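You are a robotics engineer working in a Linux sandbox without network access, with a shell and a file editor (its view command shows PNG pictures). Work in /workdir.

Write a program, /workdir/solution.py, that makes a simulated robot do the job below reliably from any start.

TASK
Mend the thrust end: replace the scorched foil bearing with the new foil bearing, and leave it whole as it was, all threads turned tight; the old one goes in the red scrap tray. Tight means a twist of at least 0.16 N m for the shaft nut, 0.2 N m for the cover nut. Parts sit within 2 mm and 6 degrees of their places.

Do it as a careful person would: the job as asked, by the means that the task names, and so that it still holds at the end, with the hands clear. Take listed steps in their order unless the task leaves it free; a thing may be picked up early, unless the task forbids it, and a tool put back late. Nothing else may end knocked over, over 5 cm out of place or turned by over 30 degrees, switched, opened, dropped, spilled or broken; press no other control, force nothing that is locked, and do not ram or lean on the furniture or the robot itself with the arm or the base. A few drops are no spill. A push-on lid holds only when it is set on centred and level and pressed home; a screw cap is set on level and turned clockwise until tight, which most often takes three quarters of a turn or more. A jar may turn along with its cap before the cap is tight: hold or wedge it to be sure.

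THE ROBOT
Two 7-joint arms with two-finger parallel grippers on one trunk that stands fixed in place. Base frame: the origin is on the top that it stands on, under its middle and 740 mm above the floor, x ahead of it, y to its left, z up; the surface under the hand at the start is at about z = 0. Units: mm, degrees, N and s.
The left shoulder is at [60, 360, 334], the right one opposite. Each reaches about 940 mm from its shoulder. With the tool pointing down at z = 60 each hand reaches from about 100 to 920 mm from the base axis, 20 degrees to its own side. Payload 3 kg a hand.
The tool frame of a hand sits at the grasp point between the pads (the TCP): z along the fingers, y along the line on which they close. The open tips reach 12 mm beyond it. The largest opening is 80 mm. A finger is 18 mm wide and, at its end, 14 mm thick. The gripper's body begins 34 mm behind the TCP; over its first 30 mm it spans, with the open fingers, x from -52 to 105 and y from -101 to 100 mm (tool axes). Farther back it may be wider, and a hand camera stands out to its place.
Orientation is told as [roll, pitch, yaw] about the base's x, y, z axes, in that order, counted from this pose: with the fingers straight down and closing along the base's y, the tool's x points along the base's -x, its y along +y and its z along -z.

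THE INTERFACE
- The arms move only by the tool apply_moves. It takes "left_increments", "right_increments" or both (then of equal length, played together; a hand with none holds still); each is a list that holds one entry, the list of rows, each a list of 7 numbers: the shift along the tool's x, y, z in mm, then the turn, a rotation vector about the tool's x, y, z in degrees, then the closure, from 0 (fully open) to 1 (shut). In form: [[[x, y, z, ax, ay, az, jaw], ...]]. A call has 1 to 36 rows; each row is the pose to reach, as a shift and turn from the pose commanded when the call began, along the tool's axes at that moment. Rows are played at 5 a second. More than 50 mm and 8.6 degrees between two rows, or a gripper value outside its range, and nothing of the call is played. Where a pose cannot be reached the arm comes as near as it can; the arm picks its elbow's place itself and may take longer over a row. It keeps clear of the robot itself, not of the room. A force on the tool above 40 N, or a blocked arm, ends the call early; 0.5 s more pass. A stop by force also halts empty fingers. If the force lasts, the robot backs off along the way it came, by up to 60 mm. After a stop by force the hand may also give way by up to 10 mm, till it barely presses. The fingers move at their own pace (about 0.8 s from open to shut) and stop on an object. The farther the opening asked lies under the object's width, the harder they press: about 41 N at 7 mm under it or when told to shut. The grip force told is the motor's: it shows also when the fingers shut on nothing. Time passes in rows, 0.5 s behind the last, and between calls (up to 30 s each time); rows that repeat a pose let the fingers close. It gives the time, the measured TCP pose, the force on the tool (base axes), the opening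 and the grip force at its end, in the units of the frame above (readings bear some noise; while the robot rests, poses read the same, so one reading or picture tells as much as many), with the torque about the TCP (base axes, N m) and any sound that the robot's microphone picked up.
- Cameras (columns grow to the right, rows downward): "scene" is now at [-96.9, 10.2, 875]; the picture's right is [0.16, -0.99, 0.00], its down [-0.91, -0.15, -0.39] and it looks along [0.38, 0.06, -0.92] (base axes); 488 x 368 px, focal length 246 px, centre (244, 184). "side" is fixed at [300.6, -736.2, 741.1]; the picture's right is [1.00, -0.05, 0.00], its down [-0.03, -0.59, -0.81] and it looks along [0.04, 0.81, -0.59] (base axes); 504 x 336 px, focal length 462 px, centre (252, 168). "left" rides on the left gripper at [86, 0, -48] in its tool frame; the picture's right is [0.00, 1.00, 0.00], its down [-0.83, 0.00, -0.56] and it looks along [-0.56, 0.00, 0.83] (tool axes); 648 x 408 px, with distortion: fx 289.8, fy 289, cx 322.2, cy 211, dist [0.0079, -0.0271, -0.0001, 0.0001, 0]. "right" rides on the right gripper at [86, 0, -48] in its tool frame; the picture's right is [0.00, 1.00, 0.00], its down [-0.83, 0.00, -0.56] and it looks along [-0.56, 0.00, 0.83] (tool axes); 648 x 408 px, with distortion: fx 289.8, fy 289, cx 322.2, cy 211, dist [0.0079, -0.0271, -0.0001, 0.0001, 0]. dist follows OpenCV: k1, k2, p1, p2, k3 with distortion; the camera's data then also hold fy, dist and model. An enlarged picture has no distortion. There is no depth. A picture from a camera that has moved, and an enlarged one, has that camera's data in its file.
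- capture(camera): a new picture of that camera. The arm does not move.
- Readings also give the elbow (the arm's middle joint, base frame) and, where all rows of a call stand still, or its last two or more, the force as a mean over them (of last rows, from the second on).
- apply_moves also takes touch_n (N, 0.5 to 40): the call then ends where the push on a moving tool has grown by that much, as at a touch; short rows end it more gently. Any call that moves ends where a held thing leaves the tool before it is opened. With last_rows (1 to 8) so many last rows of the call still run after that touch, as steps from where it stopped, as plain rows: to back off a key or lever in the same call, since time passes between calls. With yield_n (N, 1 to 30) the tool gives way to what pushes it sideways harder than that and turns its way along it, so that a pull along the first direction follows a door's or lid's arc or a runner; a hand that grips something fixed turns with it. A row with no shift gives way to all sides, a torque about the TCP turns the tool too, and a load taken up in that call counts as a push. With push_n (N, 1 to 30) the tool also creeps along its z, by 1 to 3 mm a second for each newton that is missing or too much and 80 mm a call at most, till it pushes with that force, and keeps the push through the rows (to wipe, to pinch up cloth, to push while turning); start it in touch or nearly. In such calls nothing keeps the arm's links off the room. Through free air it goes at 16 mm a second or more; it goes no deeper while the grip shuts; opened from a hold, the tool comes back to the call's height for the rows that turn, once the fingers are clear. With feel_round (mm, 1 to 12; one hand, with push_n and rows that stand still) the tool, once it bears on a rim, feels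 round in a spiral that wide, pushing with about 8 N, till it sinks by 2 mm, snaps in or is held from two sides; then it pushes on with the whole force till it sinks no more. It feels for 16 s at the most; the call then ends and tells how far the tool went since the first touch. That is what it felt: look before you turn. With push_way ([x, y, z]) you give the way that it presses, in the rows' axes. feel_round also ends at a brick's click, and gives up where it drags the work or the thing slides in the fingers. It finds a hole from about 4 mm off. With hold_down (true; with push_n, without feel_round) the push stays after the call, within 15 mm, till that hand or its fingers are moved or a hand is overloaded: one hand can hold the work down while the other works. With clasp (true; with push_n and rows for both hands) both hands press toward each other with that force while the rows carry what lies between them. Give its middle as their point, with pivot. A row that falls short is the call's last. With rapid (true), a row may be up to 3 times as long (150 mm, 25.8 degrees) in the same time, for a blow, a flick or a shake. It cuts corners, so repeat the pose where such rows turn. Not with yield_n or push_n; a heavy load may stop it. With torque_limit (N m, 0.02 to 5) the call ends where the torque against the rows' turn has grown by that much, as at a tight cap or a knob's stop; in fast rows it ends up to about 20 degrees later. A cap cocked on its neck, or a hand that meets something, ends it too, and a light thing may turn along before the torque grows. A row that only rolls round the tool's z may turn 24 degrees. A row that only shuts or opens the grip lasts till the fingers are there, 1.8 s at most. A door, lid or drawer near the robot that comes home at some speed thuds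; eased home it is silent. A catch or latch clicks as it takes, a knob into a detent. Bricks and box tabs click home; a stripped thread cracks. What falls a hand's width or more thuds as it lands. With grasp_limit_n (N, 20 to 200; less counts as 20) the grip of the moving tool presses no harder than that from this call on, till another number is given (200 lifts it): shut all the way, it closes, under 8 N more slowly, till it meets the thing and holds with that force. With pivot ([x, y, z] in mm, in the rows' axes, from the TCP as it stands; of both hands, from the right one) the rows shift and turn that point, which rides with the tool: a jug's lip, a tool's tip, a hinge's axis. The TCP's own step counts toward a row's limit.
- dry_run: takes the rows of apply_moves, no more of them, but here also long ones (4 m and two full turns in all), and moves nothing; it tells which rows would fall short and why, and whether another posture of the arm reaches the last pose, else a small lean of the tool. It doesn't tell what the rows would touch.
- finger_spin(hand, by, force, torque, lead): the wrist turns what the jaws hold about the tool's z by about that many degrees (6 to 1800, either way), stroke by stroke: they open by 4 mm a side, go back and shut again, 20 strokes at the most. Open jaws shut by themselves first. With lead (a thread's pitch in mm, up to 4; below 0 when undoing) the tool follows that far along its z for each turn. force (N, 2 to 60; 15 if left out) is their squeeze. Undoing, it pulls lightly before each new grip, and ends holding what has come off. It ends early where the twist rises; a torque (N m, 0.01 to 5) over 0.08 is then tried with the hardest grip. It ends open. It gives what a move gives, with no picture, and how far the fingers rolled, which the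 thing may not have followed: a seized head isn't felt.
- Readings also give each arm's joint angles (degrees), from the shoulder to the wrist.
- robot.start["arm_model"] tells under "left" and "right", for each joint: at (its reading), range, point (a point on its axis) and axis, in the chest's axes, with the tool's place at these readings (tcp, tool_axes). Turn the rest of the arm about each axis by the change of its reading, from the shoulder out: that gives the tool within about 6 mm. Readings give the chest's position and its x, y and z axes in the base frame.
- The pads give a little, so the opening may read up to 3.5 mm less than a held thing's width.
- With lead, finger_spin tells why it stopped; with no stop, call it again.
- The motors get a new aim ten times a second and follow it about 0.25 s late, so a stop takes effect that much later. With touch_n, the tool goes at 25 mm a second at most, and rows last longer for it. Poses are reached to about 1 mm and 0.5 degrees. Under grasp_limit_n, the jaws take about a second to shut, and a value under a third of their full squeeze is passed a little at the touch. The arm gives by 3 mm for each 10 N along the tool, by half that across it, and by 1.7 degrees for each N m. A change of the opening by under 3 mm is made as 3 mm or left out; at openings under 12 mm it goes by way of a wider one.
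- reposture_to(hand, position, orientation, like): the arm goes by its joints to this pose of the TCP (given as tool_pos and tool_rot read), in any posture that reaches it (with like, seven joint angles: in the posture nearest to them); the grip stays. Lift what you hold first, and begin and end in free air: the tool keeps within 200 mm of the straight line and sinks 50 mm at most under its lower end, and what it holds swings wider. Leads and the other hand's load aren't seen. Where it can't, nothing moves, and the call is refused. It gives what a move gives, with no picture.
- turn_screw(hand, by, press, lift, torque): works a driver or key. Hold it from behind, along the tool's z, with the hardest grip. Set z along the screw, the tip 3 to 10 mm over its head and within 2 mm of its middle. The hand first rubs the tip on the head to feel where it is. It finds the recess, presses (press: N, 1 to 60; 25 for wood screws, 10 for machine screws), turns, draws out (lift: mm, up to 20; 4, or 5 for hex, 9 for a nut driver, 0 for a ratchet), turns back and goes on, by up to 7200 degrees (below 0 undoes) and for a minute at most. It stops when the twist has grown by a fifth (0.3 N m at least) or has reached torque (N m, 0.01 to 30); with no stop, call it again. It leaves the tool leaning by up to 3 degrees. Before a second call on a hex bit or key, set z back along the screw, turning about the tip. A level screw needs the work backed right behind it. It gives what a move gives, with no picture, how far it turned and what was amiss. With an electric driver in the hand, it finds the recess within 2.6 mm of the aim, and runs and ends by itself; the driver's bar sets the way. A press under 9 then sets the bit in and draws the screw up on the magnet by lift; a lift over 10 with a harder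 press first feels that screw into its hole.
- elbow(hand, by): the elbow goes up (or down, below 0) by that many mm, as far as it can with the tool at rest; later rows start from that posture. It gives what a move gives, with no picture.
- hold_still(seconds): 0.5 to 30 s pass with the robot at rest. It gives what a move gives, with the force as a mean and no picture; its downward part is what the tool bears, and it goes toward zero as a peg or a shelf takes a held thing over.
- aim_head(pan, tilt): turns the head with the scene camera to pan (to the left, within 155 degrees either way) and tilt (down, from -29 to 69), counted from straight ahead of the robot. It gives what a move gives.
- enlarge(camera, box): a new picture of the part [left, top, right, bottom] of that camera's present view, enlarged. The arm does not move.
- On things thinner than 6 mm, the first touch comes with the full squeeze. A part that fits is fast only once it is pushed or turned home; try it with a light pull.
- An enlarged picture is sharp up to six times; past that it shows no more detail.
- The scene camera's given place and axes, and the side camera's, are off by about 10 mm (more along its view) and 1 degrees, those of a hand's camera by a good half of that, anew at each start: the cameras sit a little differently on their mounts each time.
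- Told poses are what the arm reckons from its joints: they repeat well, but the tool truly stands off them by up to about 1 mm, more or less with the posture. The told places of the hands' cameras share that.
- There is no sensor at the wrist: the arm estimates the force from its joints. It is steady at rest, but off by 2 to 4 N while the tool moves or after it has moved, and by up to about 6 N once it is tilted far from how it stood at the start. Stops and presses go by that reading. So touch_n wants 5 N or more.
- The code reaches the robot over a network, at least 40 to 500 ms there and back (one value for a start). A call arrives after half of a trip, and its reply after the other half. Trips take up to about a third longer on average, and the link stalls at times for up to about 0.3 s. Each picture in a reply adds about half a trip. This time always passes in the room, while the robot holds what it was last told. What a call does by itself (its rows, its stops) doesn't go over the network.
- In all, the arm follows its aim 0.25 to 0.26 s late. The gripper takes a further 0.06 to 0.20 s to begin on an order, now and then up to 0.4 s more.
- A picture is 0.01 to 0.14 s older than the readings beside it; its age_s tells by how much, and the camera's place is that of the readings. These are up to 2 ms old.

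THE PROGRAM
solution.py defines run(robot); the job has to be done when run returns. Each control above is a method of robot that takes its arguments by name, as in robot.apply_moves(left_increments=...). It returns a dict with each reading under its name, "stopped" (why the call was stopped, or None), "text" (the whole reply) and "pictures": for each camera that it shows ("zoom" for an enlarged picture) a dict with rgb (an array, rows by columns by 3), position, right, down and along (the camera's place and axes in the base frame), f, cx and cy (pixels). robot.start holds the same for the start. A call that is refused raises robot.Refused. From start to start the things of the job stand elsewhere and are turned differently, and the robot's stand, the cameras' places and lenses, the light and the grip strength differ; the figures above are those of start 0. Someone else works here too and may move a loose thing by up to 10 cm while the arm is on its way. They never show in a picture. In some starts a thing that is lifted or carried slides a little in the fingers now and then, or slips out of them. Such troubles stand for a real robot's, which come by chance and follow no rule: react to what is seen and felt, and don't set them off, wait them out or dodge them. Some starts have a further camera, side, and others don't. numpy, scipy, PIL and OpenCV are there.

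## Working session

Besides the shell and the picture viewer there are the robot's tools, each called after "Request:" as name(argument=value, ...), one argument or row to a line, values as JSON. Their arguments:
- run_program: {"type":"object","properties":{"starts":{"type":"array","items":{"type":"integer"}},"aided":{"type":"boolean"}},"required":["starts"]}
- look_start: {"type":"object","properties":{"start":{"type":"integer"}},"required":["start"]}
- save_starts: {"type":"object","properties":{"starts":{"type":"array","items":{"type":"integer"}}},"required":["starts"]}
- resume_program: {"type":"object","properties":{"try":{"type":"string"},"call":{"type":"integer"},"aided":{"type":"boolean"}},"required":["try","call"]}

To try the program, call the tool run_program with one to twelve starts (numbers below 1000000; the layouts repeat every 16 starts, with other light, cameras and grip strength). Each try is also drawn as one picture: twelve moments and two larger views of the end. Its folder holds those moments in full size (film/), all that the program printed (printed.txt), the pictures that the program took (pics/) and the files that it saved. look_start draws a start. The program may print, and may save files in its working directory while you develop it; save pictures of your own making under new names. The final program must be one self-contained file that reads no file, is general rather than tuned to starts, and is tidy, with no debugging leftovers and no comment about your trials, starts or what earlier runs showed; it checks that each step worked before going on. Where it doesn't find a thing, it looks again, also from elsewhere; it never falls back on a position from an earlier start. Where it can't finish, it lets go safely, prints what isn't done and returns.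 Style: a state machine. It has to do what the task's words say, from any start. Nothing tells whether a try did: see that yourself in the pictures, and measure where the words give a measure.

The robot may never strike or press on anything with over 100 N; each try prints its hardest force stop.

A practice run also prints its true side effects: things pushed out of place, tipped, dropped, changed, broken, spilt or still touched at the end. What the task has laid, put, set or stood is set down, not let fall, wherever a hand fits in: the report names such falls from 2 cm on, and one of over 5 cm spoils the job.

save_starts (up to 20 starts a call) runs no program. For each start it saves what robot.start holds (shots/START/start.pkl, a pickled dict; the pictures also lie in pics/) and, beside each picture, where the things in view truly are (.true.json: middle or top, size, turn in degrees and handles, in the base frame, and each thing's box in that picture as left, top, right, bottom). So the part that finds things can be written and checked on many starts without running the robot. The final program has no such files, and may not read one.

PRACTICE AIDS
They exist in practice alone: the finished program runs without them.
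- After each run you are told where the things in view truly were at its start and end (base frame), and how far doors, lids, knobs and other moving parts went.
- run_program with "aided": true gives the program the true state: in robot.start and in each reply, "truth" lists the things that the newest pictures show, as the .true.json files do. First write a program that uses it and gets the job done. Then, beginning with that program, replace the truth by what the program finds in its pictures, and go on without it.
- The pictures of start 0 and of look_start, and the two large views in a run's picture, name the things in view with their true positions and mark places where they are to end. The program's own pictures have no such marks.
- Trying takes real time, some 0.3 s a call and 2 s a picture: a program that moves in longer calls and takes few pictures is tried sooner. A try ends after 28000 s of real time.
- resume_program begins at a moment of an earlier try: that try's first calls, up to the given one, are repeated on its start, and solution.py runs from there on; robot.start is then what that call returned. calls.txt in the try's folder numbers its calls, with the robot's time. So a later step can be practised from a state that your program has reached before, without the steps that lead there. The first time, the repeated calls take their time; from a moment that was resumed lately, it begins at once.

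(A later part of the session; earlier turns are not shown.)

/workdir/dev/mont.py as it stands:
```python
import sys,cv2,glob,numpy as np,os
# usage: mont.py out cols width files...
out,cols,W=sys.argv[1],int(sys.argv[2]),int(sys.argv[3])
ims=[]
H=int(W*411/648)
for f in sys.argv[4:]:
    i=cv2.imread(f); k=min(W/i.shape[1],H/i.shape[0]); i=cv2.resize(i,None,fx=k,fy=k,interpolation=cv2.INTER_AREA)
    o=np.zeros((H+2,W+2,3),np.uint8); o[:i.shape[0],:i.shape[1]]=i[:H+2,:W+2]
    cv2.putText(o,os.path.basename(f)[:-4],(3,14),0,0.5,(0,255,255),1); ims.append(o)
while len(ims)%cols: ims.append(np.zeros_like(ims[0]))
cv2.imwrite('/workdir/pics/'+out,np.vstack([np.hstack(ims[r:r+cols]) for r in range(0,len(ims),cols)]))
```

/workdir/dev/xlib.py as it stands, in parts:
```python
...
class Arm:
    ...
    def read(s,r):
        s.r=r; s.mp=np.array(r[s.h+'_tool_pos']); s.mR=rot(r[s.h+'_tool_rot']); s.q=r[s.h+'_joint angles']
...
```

View /workdir/pics/a.png

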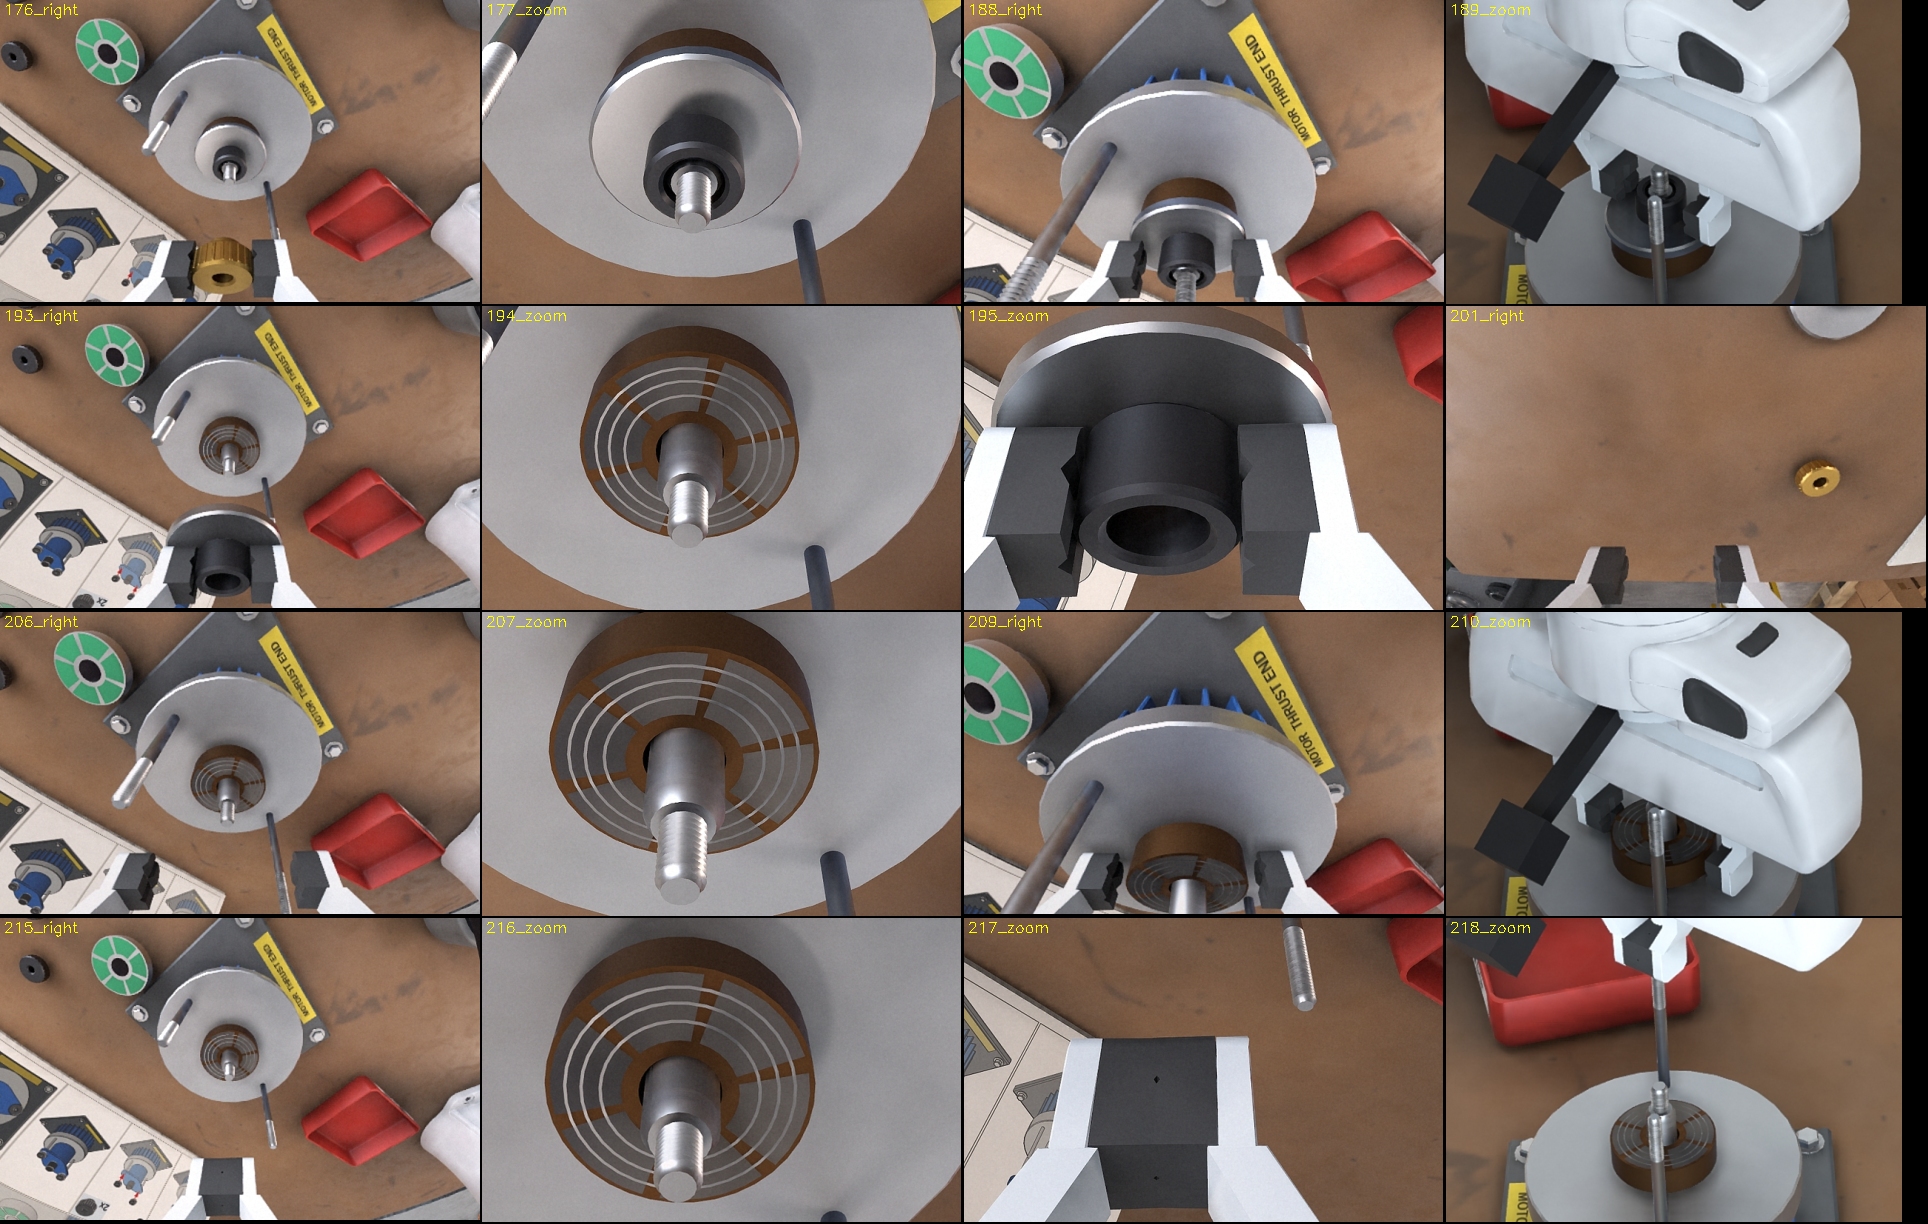

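View /workdir/pics/b.png

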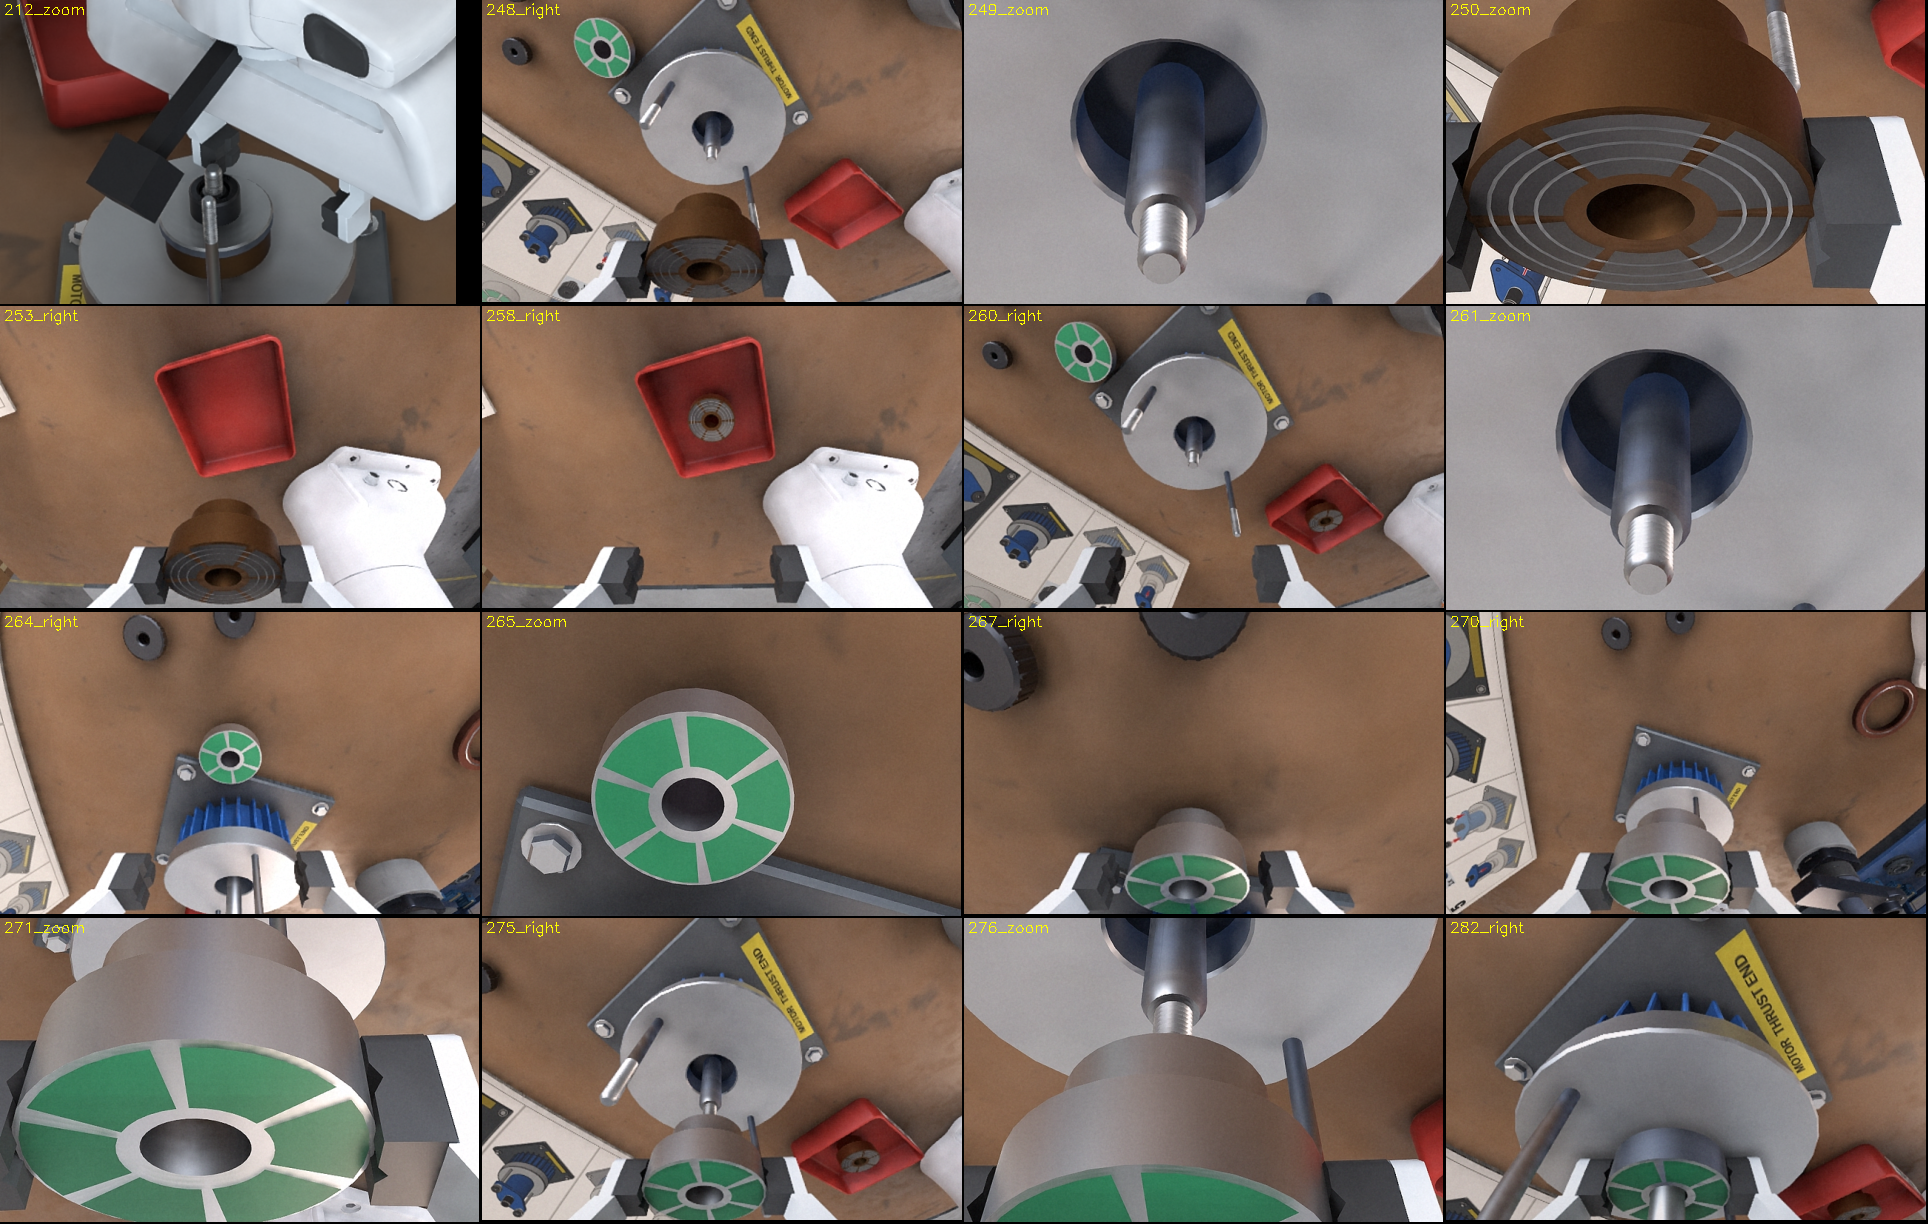

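```bash
cd /workdir; P=runs/007_start0/pics; Q=runs/009_start0/pics; python3 dev/mont.py a.png 3 640 runs/015_start0/pics/011_zoom.png $P/108_zoom.png $P/107_right.png $P/119_right.png $P/120_zoom.png $P/121_zoom.png $Q/122_zoom.png $Q/127_zoom.png $Q/178_zoom.png $Q/229_zoom.png $Q/228_right.png runs/005_start0/pics/032_zoom.png
```

```text
(no output)
```

View /workdir/pics/a.png

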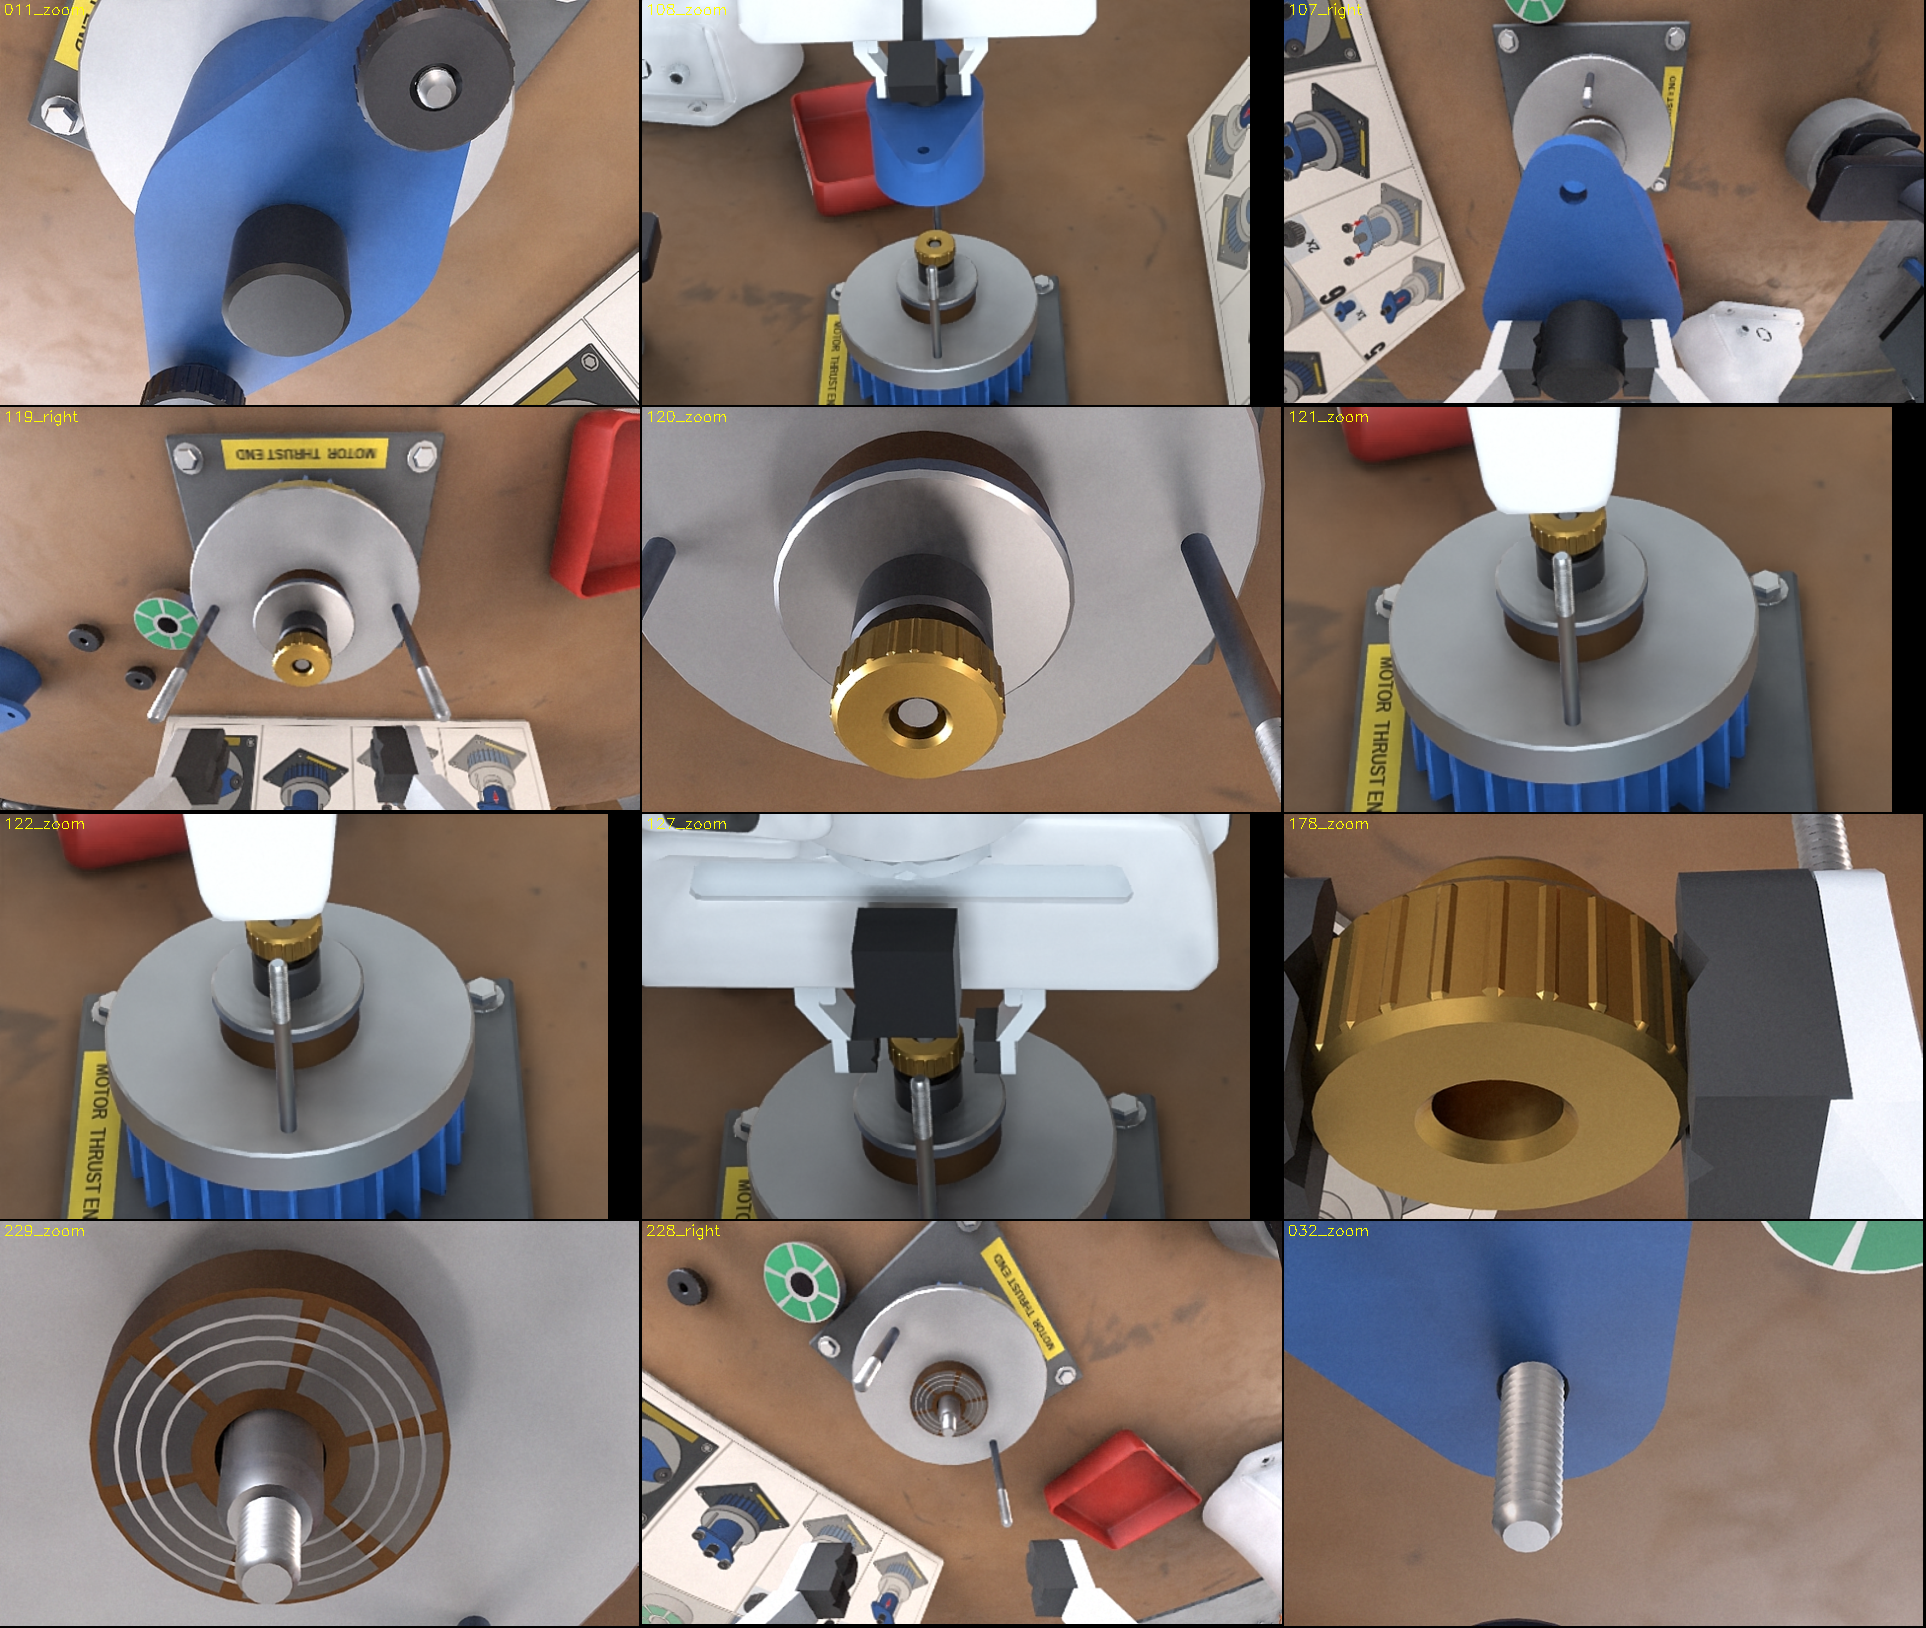

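```bash
cd /workdir; python3 - <<'E'
import pickle,numpy as np
L=pickle.load(open('runs/015_start0/log.pkl','rb'))
for e in L[:4]:
    print(e['tag'],e['hand'],e['p'],{k:(v if k!='rgb' else v.shape) for k,v in e['pic'].items()})
s=pickle.load(open('shots/3/start.pkl','rb'))
print(s.keys()); print(s['arm_model']['right']); print(s['text'][:200])
E
cat runs/009_start0/pics/178_zoom.json; ls runs/009_start0/pics | head -8
```

```text
scene right [ 330.2 -619.3  420.4] {'position': array([-96.9,  10.3, 875. ]), 'right': array([ 0.1599, -0.9871,  0.    ]), 'down': array([-0.9094, -0.1473, -0.389 ]), 'along': array([ 0.384 ,  0.0622, -0.9212]), 'f': 246.5, 'cx': 244.0, 'cy': 184.0, 'age_s': 0.032, 'rgb': (368, 488, 3)}
survey right [ 419.6 -351.4  400. ] {'position': array([ 333.4, -351.1,  447.7]), 'right': array([-1.e-03,  1.e+00,  5.e-04]), 'down': array([8.263e-01, 6.000e-04, 5.632e-01]), 'along': array([ 0.5632,  0.001 , -0.8263]), 'f': 289.8, 'cx': 322.2, 'cy': 211.0, 'fy': 289.0, 'dist': array([ 0.0079, -0.0271, -0.0001,  0.0001,  0.    ]), 'model': 'radial', 'age_s': 0.023, 'rgb': (408, 648, 3)}
survey right [320.7 -29.5 380.6] {'position': array([234.6, -29.5, 428.3]), 'right': array([-9.e-04,  1.e+00, -1.e-04]), 'down': array([8.266e-01, 8.000e-04, 5.629e-01]), 'along': array([ 5.629e-01,  4.000e-04, -8.266e-01]), 'f': 289.8, 'cx': 322.2, 'cy': 211.0, 'fy': 289.0, 'dist': array([ 0.0079, -0.0271, -0.0001,  0.0001,  0.    ]), 'model': 'radial', 'age_s': 0.046, 'rgb': (408, 648, 3)}
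cal right [260.2 -30.4 190.3] {'position': array([217.6,  44.4, 237.8]), 'right': array([ 0.8679,  0.4969, -0.0027]), 'down': array([ 0.4114, -0.7155,  0.5648]), 'along': array([ 0.2787, -0.4912, -0.8253]), 'f': 625.5, 'cx': 324.3, 'cy': 188.8, 'age_s': 0.023, 'rgb': (411, 648, 3)}
dict_keys(['stopped', 'text', 'time_s', 'left_tool_pos', 'left_tool_rot', 'left_contact_force', 'left_ft_torque', 'left_gripper_width', 'left_grip_force', 'left_joint angles', 'left_elbow', 'right_tool_pos', 'right_tool_rot', 'right_contact_force', 'right_ft_torque', 'right_gripper_width', 'right_grip_force', 'right_joint angles', 'right_elbow', 'chest position', 'chest axes', 'pictures', 'arm_model'])
{'at': [24.9, -3.49, 4.61, 111.58, 0.29, 71.86, 29.45], 'range': [[-164.0, 164.0], [-99.0, 99.0], [-164.0, 164.0], [6.0, 174.0], [-164.0, 164.0], [-33.0, 179.0], [-209.0, 119.0]], 'point': [[60.0, -360.0, 0.0], [60.0, -360.0, 0.0], [42.6, -368.1, 315.4], [114.2, -327.5, 320.5], [454.3, -135.3, 279.6], [454.3, -135.3, 279.6], [531.0, -92.0, 172.6]], 'axis': [[0.0, 0.0, 1.0], [-0.4211, 0.907, 0.0], [-0.0552, -0.0256, 0.9981], [-0.4925, 0.8703, -0.0049], [0.828, 0.4669, -0.3107], [-0.4912, 0.8711, 0.0], [0.0005, 0.0003, -1.0]], 'slides': [False, False, False, False, False, False, False], 'tcp': [531.0, -92.0, 72.6], 'tool_axes': [[-1.0, 0.0005, -0.0005], [0.0005, 1.0, 0.0003], [0.0005, 0.0003, -1.0]]}
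time_s: 0.0
left_tool_pos: [573.1, 367.5, 428.8]
left_tool_rot: [0.0, 0.0, 0.1]
left_contact_force: [-0.1, -0.3, -0.1]
left_ft_torque: [0.03, -0.01, 0.0]
left_gripper_width: 80.1
left_grip_force: 0.0

{"position": [208.4, -99.4, 222.7], "right": [-0.7989, 0.6014, -0.0005], "down": [0.4962, 0.6596, 0.5646], "along": [0.3399, 0.4508, -0.8254], "f": 1338.0, "cx": 315.6, "cy": -462.5, "age_s": 0.035}122_zoom.json
122_zoom.png
127_zoom.json
127_zoom.png
176_right.json
176_right.png
177_zoom.json
177_zoom.png
```

Request:
save_starts(
  starts=[16,17,18,19,20,21,22,23,24,25,26,27,28,29,30,31],
)

```text
shots/16: start.pkl, pics/000_scene.true.json, pics/000_right.true.json, pics/000_left.true.json, pics/000_side.true.json
shots/17: start.pkl, pics/000_scene.true.json, pics/000_right.true.json, pics/000_left.true.json, pics/000_side.true.json
shots/18: start.pkl, pics/000_scene.true.json, pics/000_right.true.json, pics/000_left.true.json, pics/000_side.true.json
shots/19: start.pkl, pics/000_scene.true.json, pics/000_right.true.json, pics/000_left.true.json, pics/000_side.true.json
shots/20: start.pkl, pics/000_scene.true.json, pics/000_right.true.json, pics/000_left.true.json, pics/000_side.true.json
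shots/21: start.pkl, pics/000_scene.true.json, pics/000_right.true.json, pics/000_left.true.json, pics/000_side.true.json
shots/22: start.pkl, pics/000_scene.true.json, pics/000_right.true.json, pics/000_left.true.json, pics/000_side.true.json
shots/23: start.pkl, pics/000_scene.true.json, pics/000_right.true.json, pics/000_left.true.json, pics/000_side.true.json
shots/24: start.pkl, pics/000_scene.true.json, pics/000_right.true.json, pics/000_left.true.json, pics/000_side.true.json
shots/25: start.pkl, pics/000_scene.true.json, pics/000_right.true.json, pics/000_left.true.json, pics/000_side.true.json
shots/26: start.pkl, pics/000_scene.true.json, pics/000_right.true.json, pics/000_left.true.json, pics/000_side.true.json
shots/27: start.pkl, pics/000_scene.true.json, pics/000_right.true.json, pics/000_left.true.json, pics/000_side.true.json
shots/28: start.pkl, pics/000_scene.true.json, pics/000_right.true.json, pics/000_left.true.json, pics/000_side.true.json
shots/29: start.pkl, pics/000_scene.true.json, pics/000_right.true.json, pics/000_left.true.json, pics/000_side.true.json
shots/30: start.pkl, pics/000_scene.true.json, pics/000_right.true.json, pics/000_left.true.json, pics/000_side.true.json
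shots/31: start.pkl, pics/000_scene.true.json, pics/000_right.true.json, pics/000_left.true.json, pics/000_side.true.json
```

```bash
cd /workdir; python3 dev/mont.py a.png 4 480 $(for s in $(seq 16 31); do echo shots/$s/pics/000_scene.png; done); python3 - <<'E'
import json,glob,pickle
for s in range(16,32):
    D={}
    for f in glob.glob(f'shots/{s}/pics/*.true.json'):
        for t in json.load(open(f))['things']: D[t['name']]=t
    g=lambda n:(D[n].get('centre') or D[n].get('top'))+[D[n]['yaw']] if n in D else None
    st=pickle.load(open(f'shots/{s}/start.pkl','rb'))
    print(s,'F',g('thrust cover'),'B',g('new foil bearing'),'S',g('thrust scrap'),'L',g('leaflet'),st['left_tool_pos'],st['right_tool_pos'],st['pictures']['scene']['position'],st['pictures']['right']['f'])
E
```

```text
16 F [260.0, -30.0, 110.0, -90.0] B [301.0, -141.0, 15.0, 56.0] S [205.0, 213.0, 4.0, -76.0] L [552.0, 11.0, 133.0, -92.0] [563.7, 242.1, 418.8] [591.7, -197.2, 360.0] [-97.8  10.1 874.3] 289.8
17 F [310.0, 20.0, 110.0, -90.0] B [155.0, 93.0, 15.0, -50.0] S [300.0, 340.0, 4.0, -90.0] L [616.0, 35.0, 133.0, -94.0] [461.0, 353.8, 402.1] [478.9, -77.6, 409.3] [ -73.5   71.6 1017.8] 289.8
18 F [260.0, -30.0, 110.0, -90.0] B [117.0, 48.0, 15.0, -20.0] S [250.0, 290.0, 4.0, -90.0] L [549.0, -28.0, 133.0, -94.0] [453.8, 267.3, 428.5] [632.0, -144.3, 340.9] [  18.9    4.9 1083.6] 289.8
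19 F [260.0, -30.0, 110.0, -90.0] B [248.0, 129.0, 15.0, 146.0] S [250.0, 290.0, 4.0, -90.0] L [527.0, 80.0, 133.0, -105.0] [574.0, 369.9, 435.0] [480.5, -68.4, 408.4] [ -43.8   76.9 1016.4] 289.8
20 F [310.0, 20.0, 110.0, -90.0] B [150.0, 51.0, 15.0, -27.0] S [325.0, 202.0, 4.0, 55.0] L [541.0, 5.0, 133.0, -86.0] [445.4, 346.0, 427.5] [575.9, -116.1, 400.8] [ -32.2  174.3 1045. ] 289.8
21 F [310.0, 20.0, 110.0, -90.0] B [233.0, 168.0, 15.0, -86.0] S [300.0, 340.0, 4.0, -90.0] L [520.0, -72.0, 133.0, -96.0] [403.2, 454.1, 407.0] [483.0, -40.6, 369.8] [-21.5 -95.7 998.9] 289.8
22 F [260.0, -30.0, 110.0, -90.0] B [120.0, 21.0, 15.0, 111.0] S [250.0, 290.0, 4.0, -90.0] L [484.0, -114.0, 133.0, -102.0] [478.4, 363.4, 332.7] [621.3, -113.7, 389.0] [  -3.8  115.2 1058.9] 289.8
23 F [260.0, -30.0, 110.0, -90.0] B [123.0, 151.0, 15.0, 60.0] S [250.0, 290.0, 4.0, -90.0] L [494.0, -35.0, 133.0, -102.0] [438.5, 338.2, 352.2] [556.4, -53.6, 327.1] [ -18.5  121.7 1001.6] 289.8
24 F [260.0, -30.0, 110.0, -90.0] B [255.0, -188.0, 15.0, 33.0] S [250.0, 290.0, 4.0, -90.0] L [561.0, -31.0, 133.0, -86.0] [513.3, 215.3, 360.5] [652.9, -207.9, 355.8] [ 165.9   98.3 1081.5] 289.8
25 F [310.0, -30.0, 110.0, -90.0] B [223.0, 108.0, 15.0, -119.0] S [346.0, 134.0, 4.0, 102.0] L [614.0, -18.0, 133.0, -95.0] [438.7, 274.8, 374.4] [625.9, -172.1, 418.4] [  52.9  -11.6 1055.5] 289.8
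26 F [310.0, 20.0, 110.0, -90.0] B [178.0, 190.0, 15.0, -164.0] S [300.0, 340.0, 4.0, -90.0] L [535.0, 120.0, 133.0, -94.0] [433.4, 419.4, 369.9] [482.2, -50.8, 430.0] [  91.9  140.6 1060.7] 289.8
27 F [310.0, 120.0, 110.0, -90.0] B [154.0, 126.0, 15.0, 170.0] S [300.0, 440.0, 4.0, -90.0] L [585.0, 173.0, 133.0, -100.0] [405.1, 535.6, 395.2] [475.8, 94.7, 403.9] [  36.6  128.4 1003.5] 289.8
28 F [260.0, -30.0, 110.0, -90.0] B [308.0, 138.0, 15.0, 103.0] S [171.0, 156.0, 4.0, 53.0] L [527.0, -144.0, 133.0, -99.0] [486.3, 339.7, 334.2] [646.2, -142.6, 330.0] [ 210.4  223.1 1041.8] 289.8
29 F [260.0, -30.0, 110.0, -90.0] B [298.0, 170.0, 15.0, -23.0] S [133.0, 194.0, 4.0, 42.0] L [568.0, -164.0, 133.0, -80.0] [439.7, 358.3, 380.8] [511.4, -88.3, 335.2] [ 149.4  161.2 1120.2] 289.8
30 F [310.0, 20.0, 110.0, -90.0] B [282.0, -89.0, 15.0, -100.0] S [254.0, 215.0, 4.0, -97.0] L [569.0, -44.0, 133.0, -80.0] [558.8, 322.1, 327.3] [566.5, -161.0, 413.3] [  53.6  -58.  1014.9] 289.8
31 F [310.0, 20.0, 110.0, -90.0] B [105.0, 204.0, 15.0, 105.0] S [300.0, 340.0, 4.0, -90.0] L [604.0, -29.0, 133.0, -96.0] [448.3, 470.0, 425.3] [484.2, 27.2, 334.9] [-152.8  111.5 1051.7] 289.8
```

View /workdir/pics/a.png

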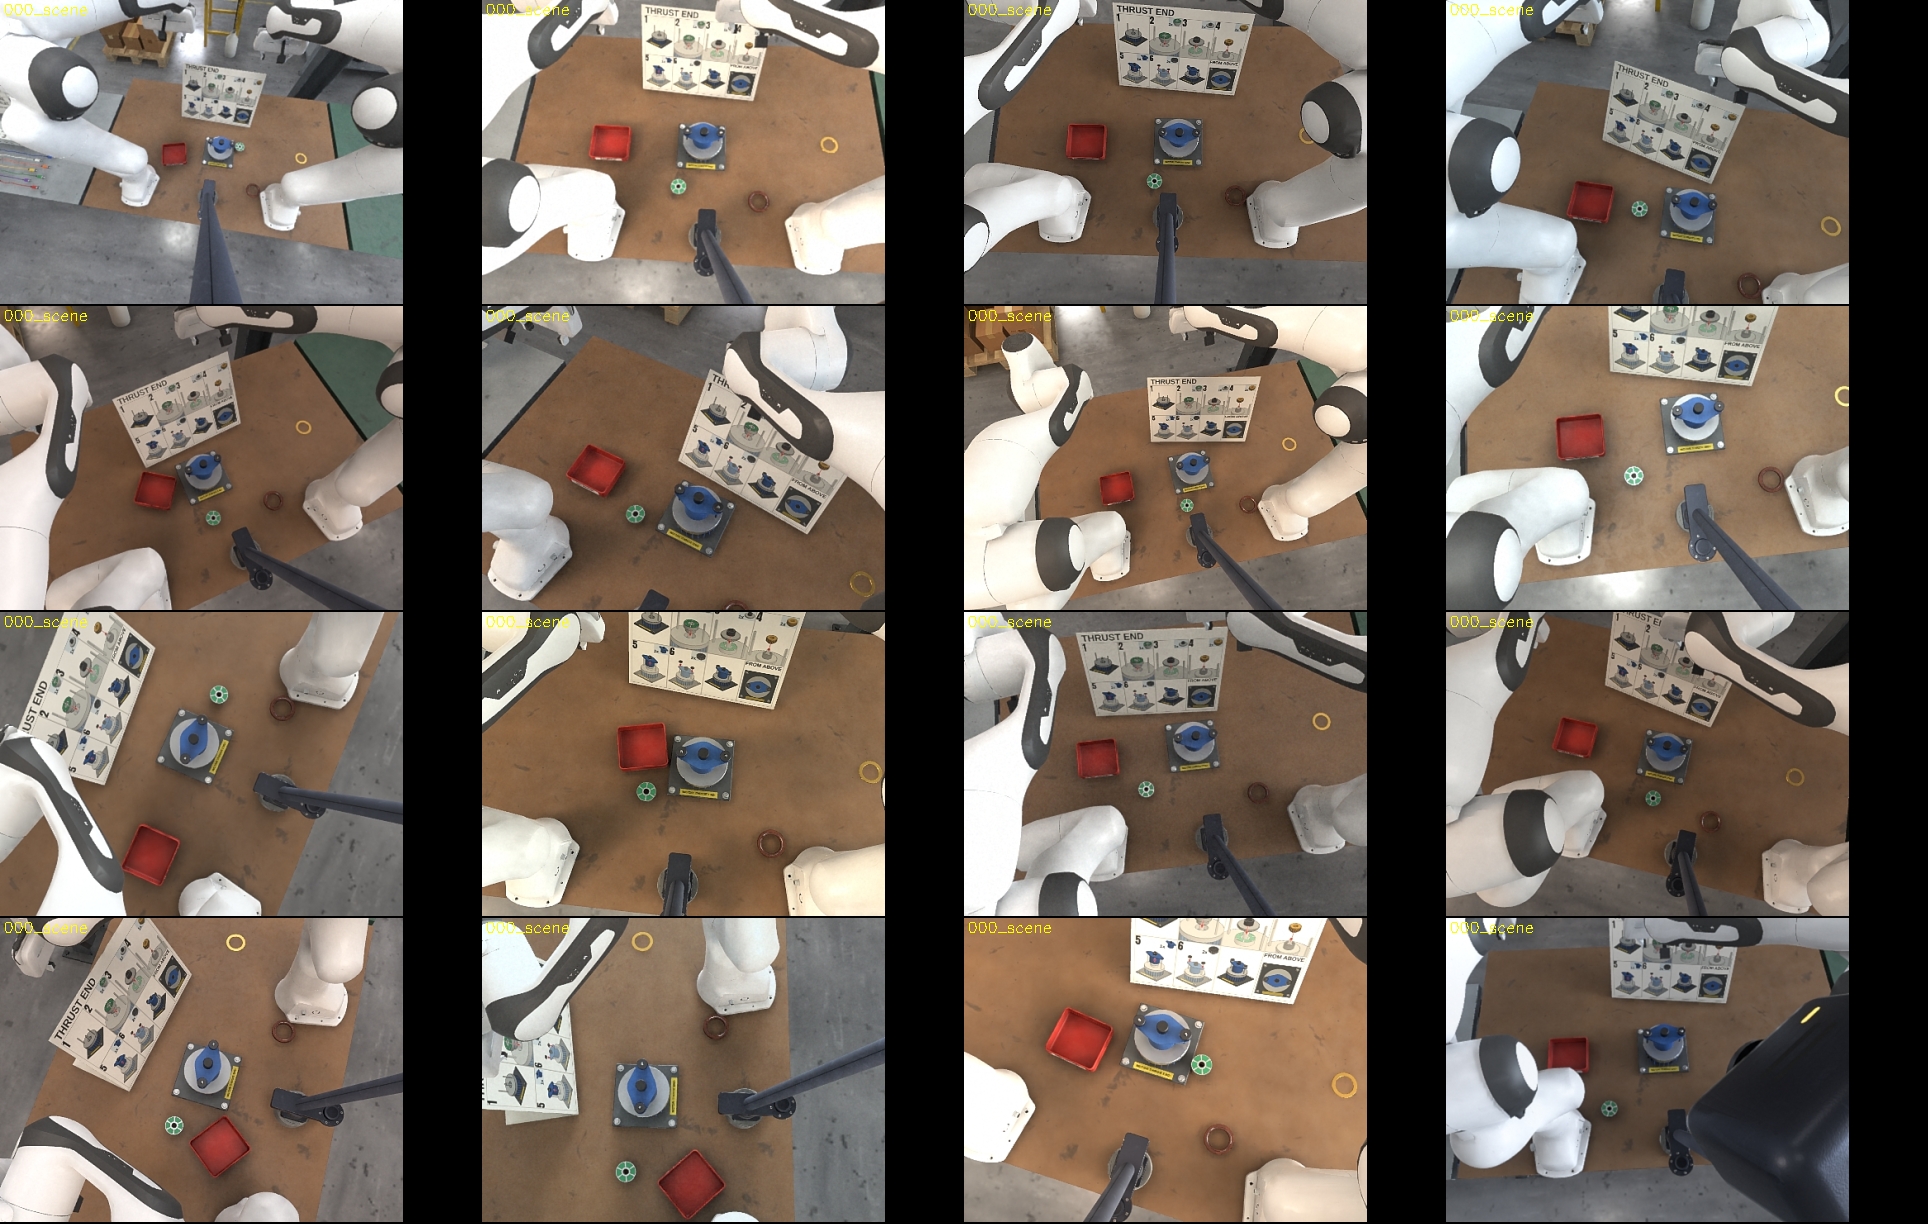

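```bash
mkdir -p /workdir/dev/src; cd /workdir/dev; cat > src/10_view.py <<'E'
# ---------------------------------------------------------------- cameras

class View:
    """A picture and its camera. `mount` corrects the told camera pose (mm and degrees, camera axes)."""

    def __init__(self, picture, mount=NO_MOUNT):
        self.picture = picture
        self.rgb = np.ascontiguousarray(picture["rgb"], np.uint8)
        told = Rotation.from_matrix(np.column_stack([picture[k] for k in ("right", "down", "along")])).as_matrix()
        self.origin = np.asarray(picture["position"], float) + told @ mount[:3]
        self.axes = told @ turn(mount[3:])
        self.focal = np.array([picture["f"], picture.get("fy", picture["f"])])
        self.centre = np.array([picture["cx"], picture["cy"]]) - 0.5
        self.k1, self.k2 = picture.get("dist", (0.0, 0.0))[:2]
        self.size = np.array(self.rgb.shape[1::-1])
        self._edges = {}

    def project(self, points):
        local = (np.asarray(points, float) - self.origin) @ self.axes
        flat = local[..., :2] / np.maximum(local[..., 2:], 1e-3)
        r2 = np.minimum((flat ** 2).sum(-1, keepdims=True), 2.0)
        return flat * (1 + r2 * (self.k1 + r2 * self.k2)) * self.focal + self.centre

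    def shows(self, points, border=3):
        pixels = self.project(points)
        return ((pixels >= border) & (pixels <= self.size - 1 - border)).all(-1)

    def pixel_size(self, point):
        return float((np.asarray(point) - self.origin) @ self.axes[:, 2] / self.focal[0])

    def sample(self, image, points):
        pixels = self.project(points).astype(np.float32)
        return cv2.remap(image, pixels[..., 0], pixels[..., 1], cv2.INTER_LINEAR)

    def edges(self, blur):
        """Structure tensor (xx, xy, yy) of the colour gradient; dark tones are stretched."""
        if blur not in self._edges:
            smooth = cv2.GaussianBlur(np.log(self.rgb.astype(np.float32) + 20), (0, 0), blur)
            gx, gy = (cv2.Sobel(smooth, cv2.CV_32F, d, 1 - d, scale=blur * 0.31) for d in (1, 0))
            self._edges[blur] = np.dstack([(a * b).mean(-1) for a, b in ((gx, gx), (gx, gy), (gy, gy))])
        return self._edges[blur]
E
cat > base.py <<'E'
import numpy as np, cv2, pickle, json, glob, sys, time
from scipy.spatial.transform import Rotation
from scipy.optimize import least_squares
np.set_printoptions(precision=2,suppress=True,linewidth=170)
NO_MOUNT=np.zeros(6)
def turn(v): return Rotation.from_rotvec(v,degrees=True).as_matrix()
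exec(open('/workdir/dev/src/10_view.py').read())
def loadpic(path):
    d=json.load(open(path+'.json')); d['rgb']=cv2.imread(path+'.png')[:,:,::-1].copy(); return d
def ring(c,r,n=64):
    a=np.linspace(0,2*np.pi,n,endpoint=False); u=np.stack([np.cos(a),np.sin(a),0*a],1)
    return np.asarray(c,float)+r*u, np.stack([-np.sin(a),np.cos(a),0*a],1)
def strength(v,P,T,blur=1.2,D=None):
    t=v.project(P+0.1*T)-v.project(P); t/=np.linalg.norm(t,axis=-1,keepdims=True)+1e-9
    Q=P[None] if D is None else P[None]+D[:,None]
    J=v.sample(v.edges(blur),Q); nx,ny=-t[:,1],t[:,0]
    a=np.sqrt(np.maximum(J[...,0]*nx*nx+2*J[...,1]*nx*ny+J[...,2]*ny*ny,0))
    b=np.sqrt(np.maximum(J[...,0]+J[...,2]-a*a,0))
    return np.maximum(a-b,0)
E
cat > t1.py <<'E'
from base import *
def grid(h,s):
    g=np.arange(-h,h+1e-6,s); X,Y=np.meshgrid(g,g); return np.stack([X.ravel(),Y.ravel(),0*X.ravel()],1)
def find(v,c,rings,h):
    c=np.array(c,float)
    for hh,s,b in((h,.4,2.),(.8,.05,1.)):
        PT=[ring(c+[0,0,z],r) for r,z in rings]; P=np.vstack([p for p,t in PT]); T=np.vstack([t for p,t in PT])
        D=grid(hh,s); sc=np.sqrt(strength(v,P,T,b,D)).mean(1); c=c+D[sc.argmax()]
    return c,sc.max()
out={}
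for s in (0,6,7,8,11,13,14,15):
    L=[e for e in pickle.load(open(f'../runs/015_start{s}/log.pkl','rb')) if e['tag']=='cal']
    C=np.array([t for t in L[0]['truth'] if t['name']=='thrust cover'][0]['centre']); C[2]=0
    m=np.zeros(6); F=np.zeros(3)
    for it in range(3):
        obs=[]
        for e in L:
            v=View(e['pic'],m)
            for y,z,rings in((53,143,[(11.6,0),(4.2,0),(2.2,4)]),(-53,143,[(11.6,0),(4.2,0),(2.2,4)]),(0,150,[(11.6,0),(13,-1.4)])):
                c=C+[F[0]-y*np.radians(F[2]),F[1]+y,z]
                if not v.shows(c,25): continue
                c2,sc=find(v,c,rings,12 if it==0 else 2); obs.append((e['pic'],y,z,v.project(c2),v.pixel_size(c2)))
        def res(x):
            r=[(View(p,x[:6]).project(C+[x[6]-y*np.radians(x[8]),x[7]+y,z])-uv)*k for p,y,z,uv,k in obs]
            return np.r_[np.concatenate(r),x[:3]*.02,x[3:6]*.15]
        o=least_squares(res,np.r_[m,F],loss='soft_l1',f_scale=.3); m,F=o.x[:6],o.x[6:]
    r=o.fun[:-6]; print(s,len(obs),'mount',m,'fix',F,'rms',r.std().round(2),abs(r).max().round(2)); out[s]=(m,C+[F[0],F[1],0],F[2])
pickle.dump(out,open('cal0.pkl','wb'))
E
python3 t1.py
```

```text
0 10 mount [ 6.58 -4.83 -1.35  0.1   0.14  0.05] fix [0.   0.33 0.64] rms 0.2 0.43
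6 10 mount [ 4.01 -0.43 -5.34 -0.12 -0.04 -0.03] fix [-0.16  0.59  0.04] rms 0.18 0.45
7 10 mount [  0.31  -5.35 -16.71   0.34  -0.06   0.03] fix [-0.32  0.2   0.44] rms 0.16 0.29
8 10 mount [-2.46 -5.36 14.86  0.51 -0.13 -0.06] fix [ 0.23 -0.13 -0.32] rms 0.16 0.46
11 10 mount [ 6.62  2.2   4.89 -0.05  0.64  0.24] fix [0.67 0.55 0.04] rms 0.15 0.28
13 8 mount [ 5.26  3.78 13.23 -0.23  0.39  0.19] fix [ 0.19 -0.71 -0.04] rms 0.13 0.24
14 10 mount [-1.06  0.99  5.11  0.13 -0.07  0.09] fix [-0.33  0.12  0.59] rms 0.16 0.31
15 10 mount [ 0.84  2.07 -2.42 -0.2   0.01 -0.11] fix [-0.03 -0.36  0.06] rms 0.16 0.28
```

```bash
cd /workdir/dev; cat > t2.py <<'E'
from base import *
cal=pickle.load(open('cal0.pkl','rb'))
def rzmap(items,rs,zs):
    M=np.zeros((len(zs),len(rs)))
    for v,c in items:
        D=np.stack([0*zs,0*zs,zs],1)
        for j,r in enumerate(rs):
            P,T=ring(c,r,96); M[:,j]+=np.sqrt(strength(v,P,T,.9,D)).mean(1)
    return M/len(items)
def peaks(M,rs,zs,n=8):
    from scipy.ndimage import maximum_filter
    k=np.argwhere(M==maximum_filter(M,(9,5))); k=sorted(k,key=lambda i:-M[tuple(i)])[:n]
    return [(round(rs[j],2),round(zs[i],2),round(M[i,j],3)) for i,j in k]
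if __name__=='__main__':
  A={53:[],0:[]}
  for s,(m,C,yaw) in cal.items():
    for e in pickle.load(open(f'../runs/015_start{s}/log.pkl','rb')):
        if e['tag']!='cal': continue
        v=View(e['pic'],m)
        for y in(53,-53,0):
            c=C+[-y*np.radians(yaw),y,0]
            if v.shows(c+[0,0,143],45): A[abs(y)].append((v,c))
  rs=np.arange(1,15,.1); zs=np.arange(125,155,.2); ims=[]
  for k in A:
    M=rzmap(A[k],rs,zs); print(k,len(A[k]),np.array(peaks(M,rs,zs,10)).tolist())
    ims.append(cv2.resize((255*(M-M.min())/np.ptp(M)).astype(np.uint8)[::-1],None,fx=4,fy=4))
  M=rzmap(A[0],np.arange(55,75,.1),np.arange(55,80,.2)); print(np.array(peaks(M,np.arange(55,75,.1),np.arange(55,80,.2))).tolist())
  cv2.imwrite('../pics/a.png',np.hstack(ims))
E
python3 t2.py
```

```text
53 43 [[3.3, 143.8, 0.633], [4.3, 143.4, 0.501], [2.0, 146.6, 0.49], [13.1, 142.2, 0.439], [12.0, 143.6, 0.372], [13.2, 134.6, 0.24], [12.8, 127.6, 0.179], [11.5, 129.8, 0.177], [8.3, 135.0, 0.145], [7.4, 151.4, 0.14]]
0 32 [[12.9, 148.8, 0.494], [11.5, 150.4, 0.374], [12.9, 129.8, 0.285], [14.9, 154.4, 0.107], [9.2, 144.0, 0.089], [7.4, 141.8, 0.085], [8.0, 142.6, 0.085], [8.3, 143.0, 0.085], [6.9, 141.2, 0.084], [6.5, 140.6, 0.082]]
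[[65.3, 69.8, 0.171], [74.1, 56.4, 0.062], [73.4, 77.6, 0.053], [72.7, 79.0, 0.052], [74.9, 76.0, 0.052], [74.9, 67.4, 0.045], [74.9, 62.2, 0.044], [74.9, 65.0, 0.044]]
```

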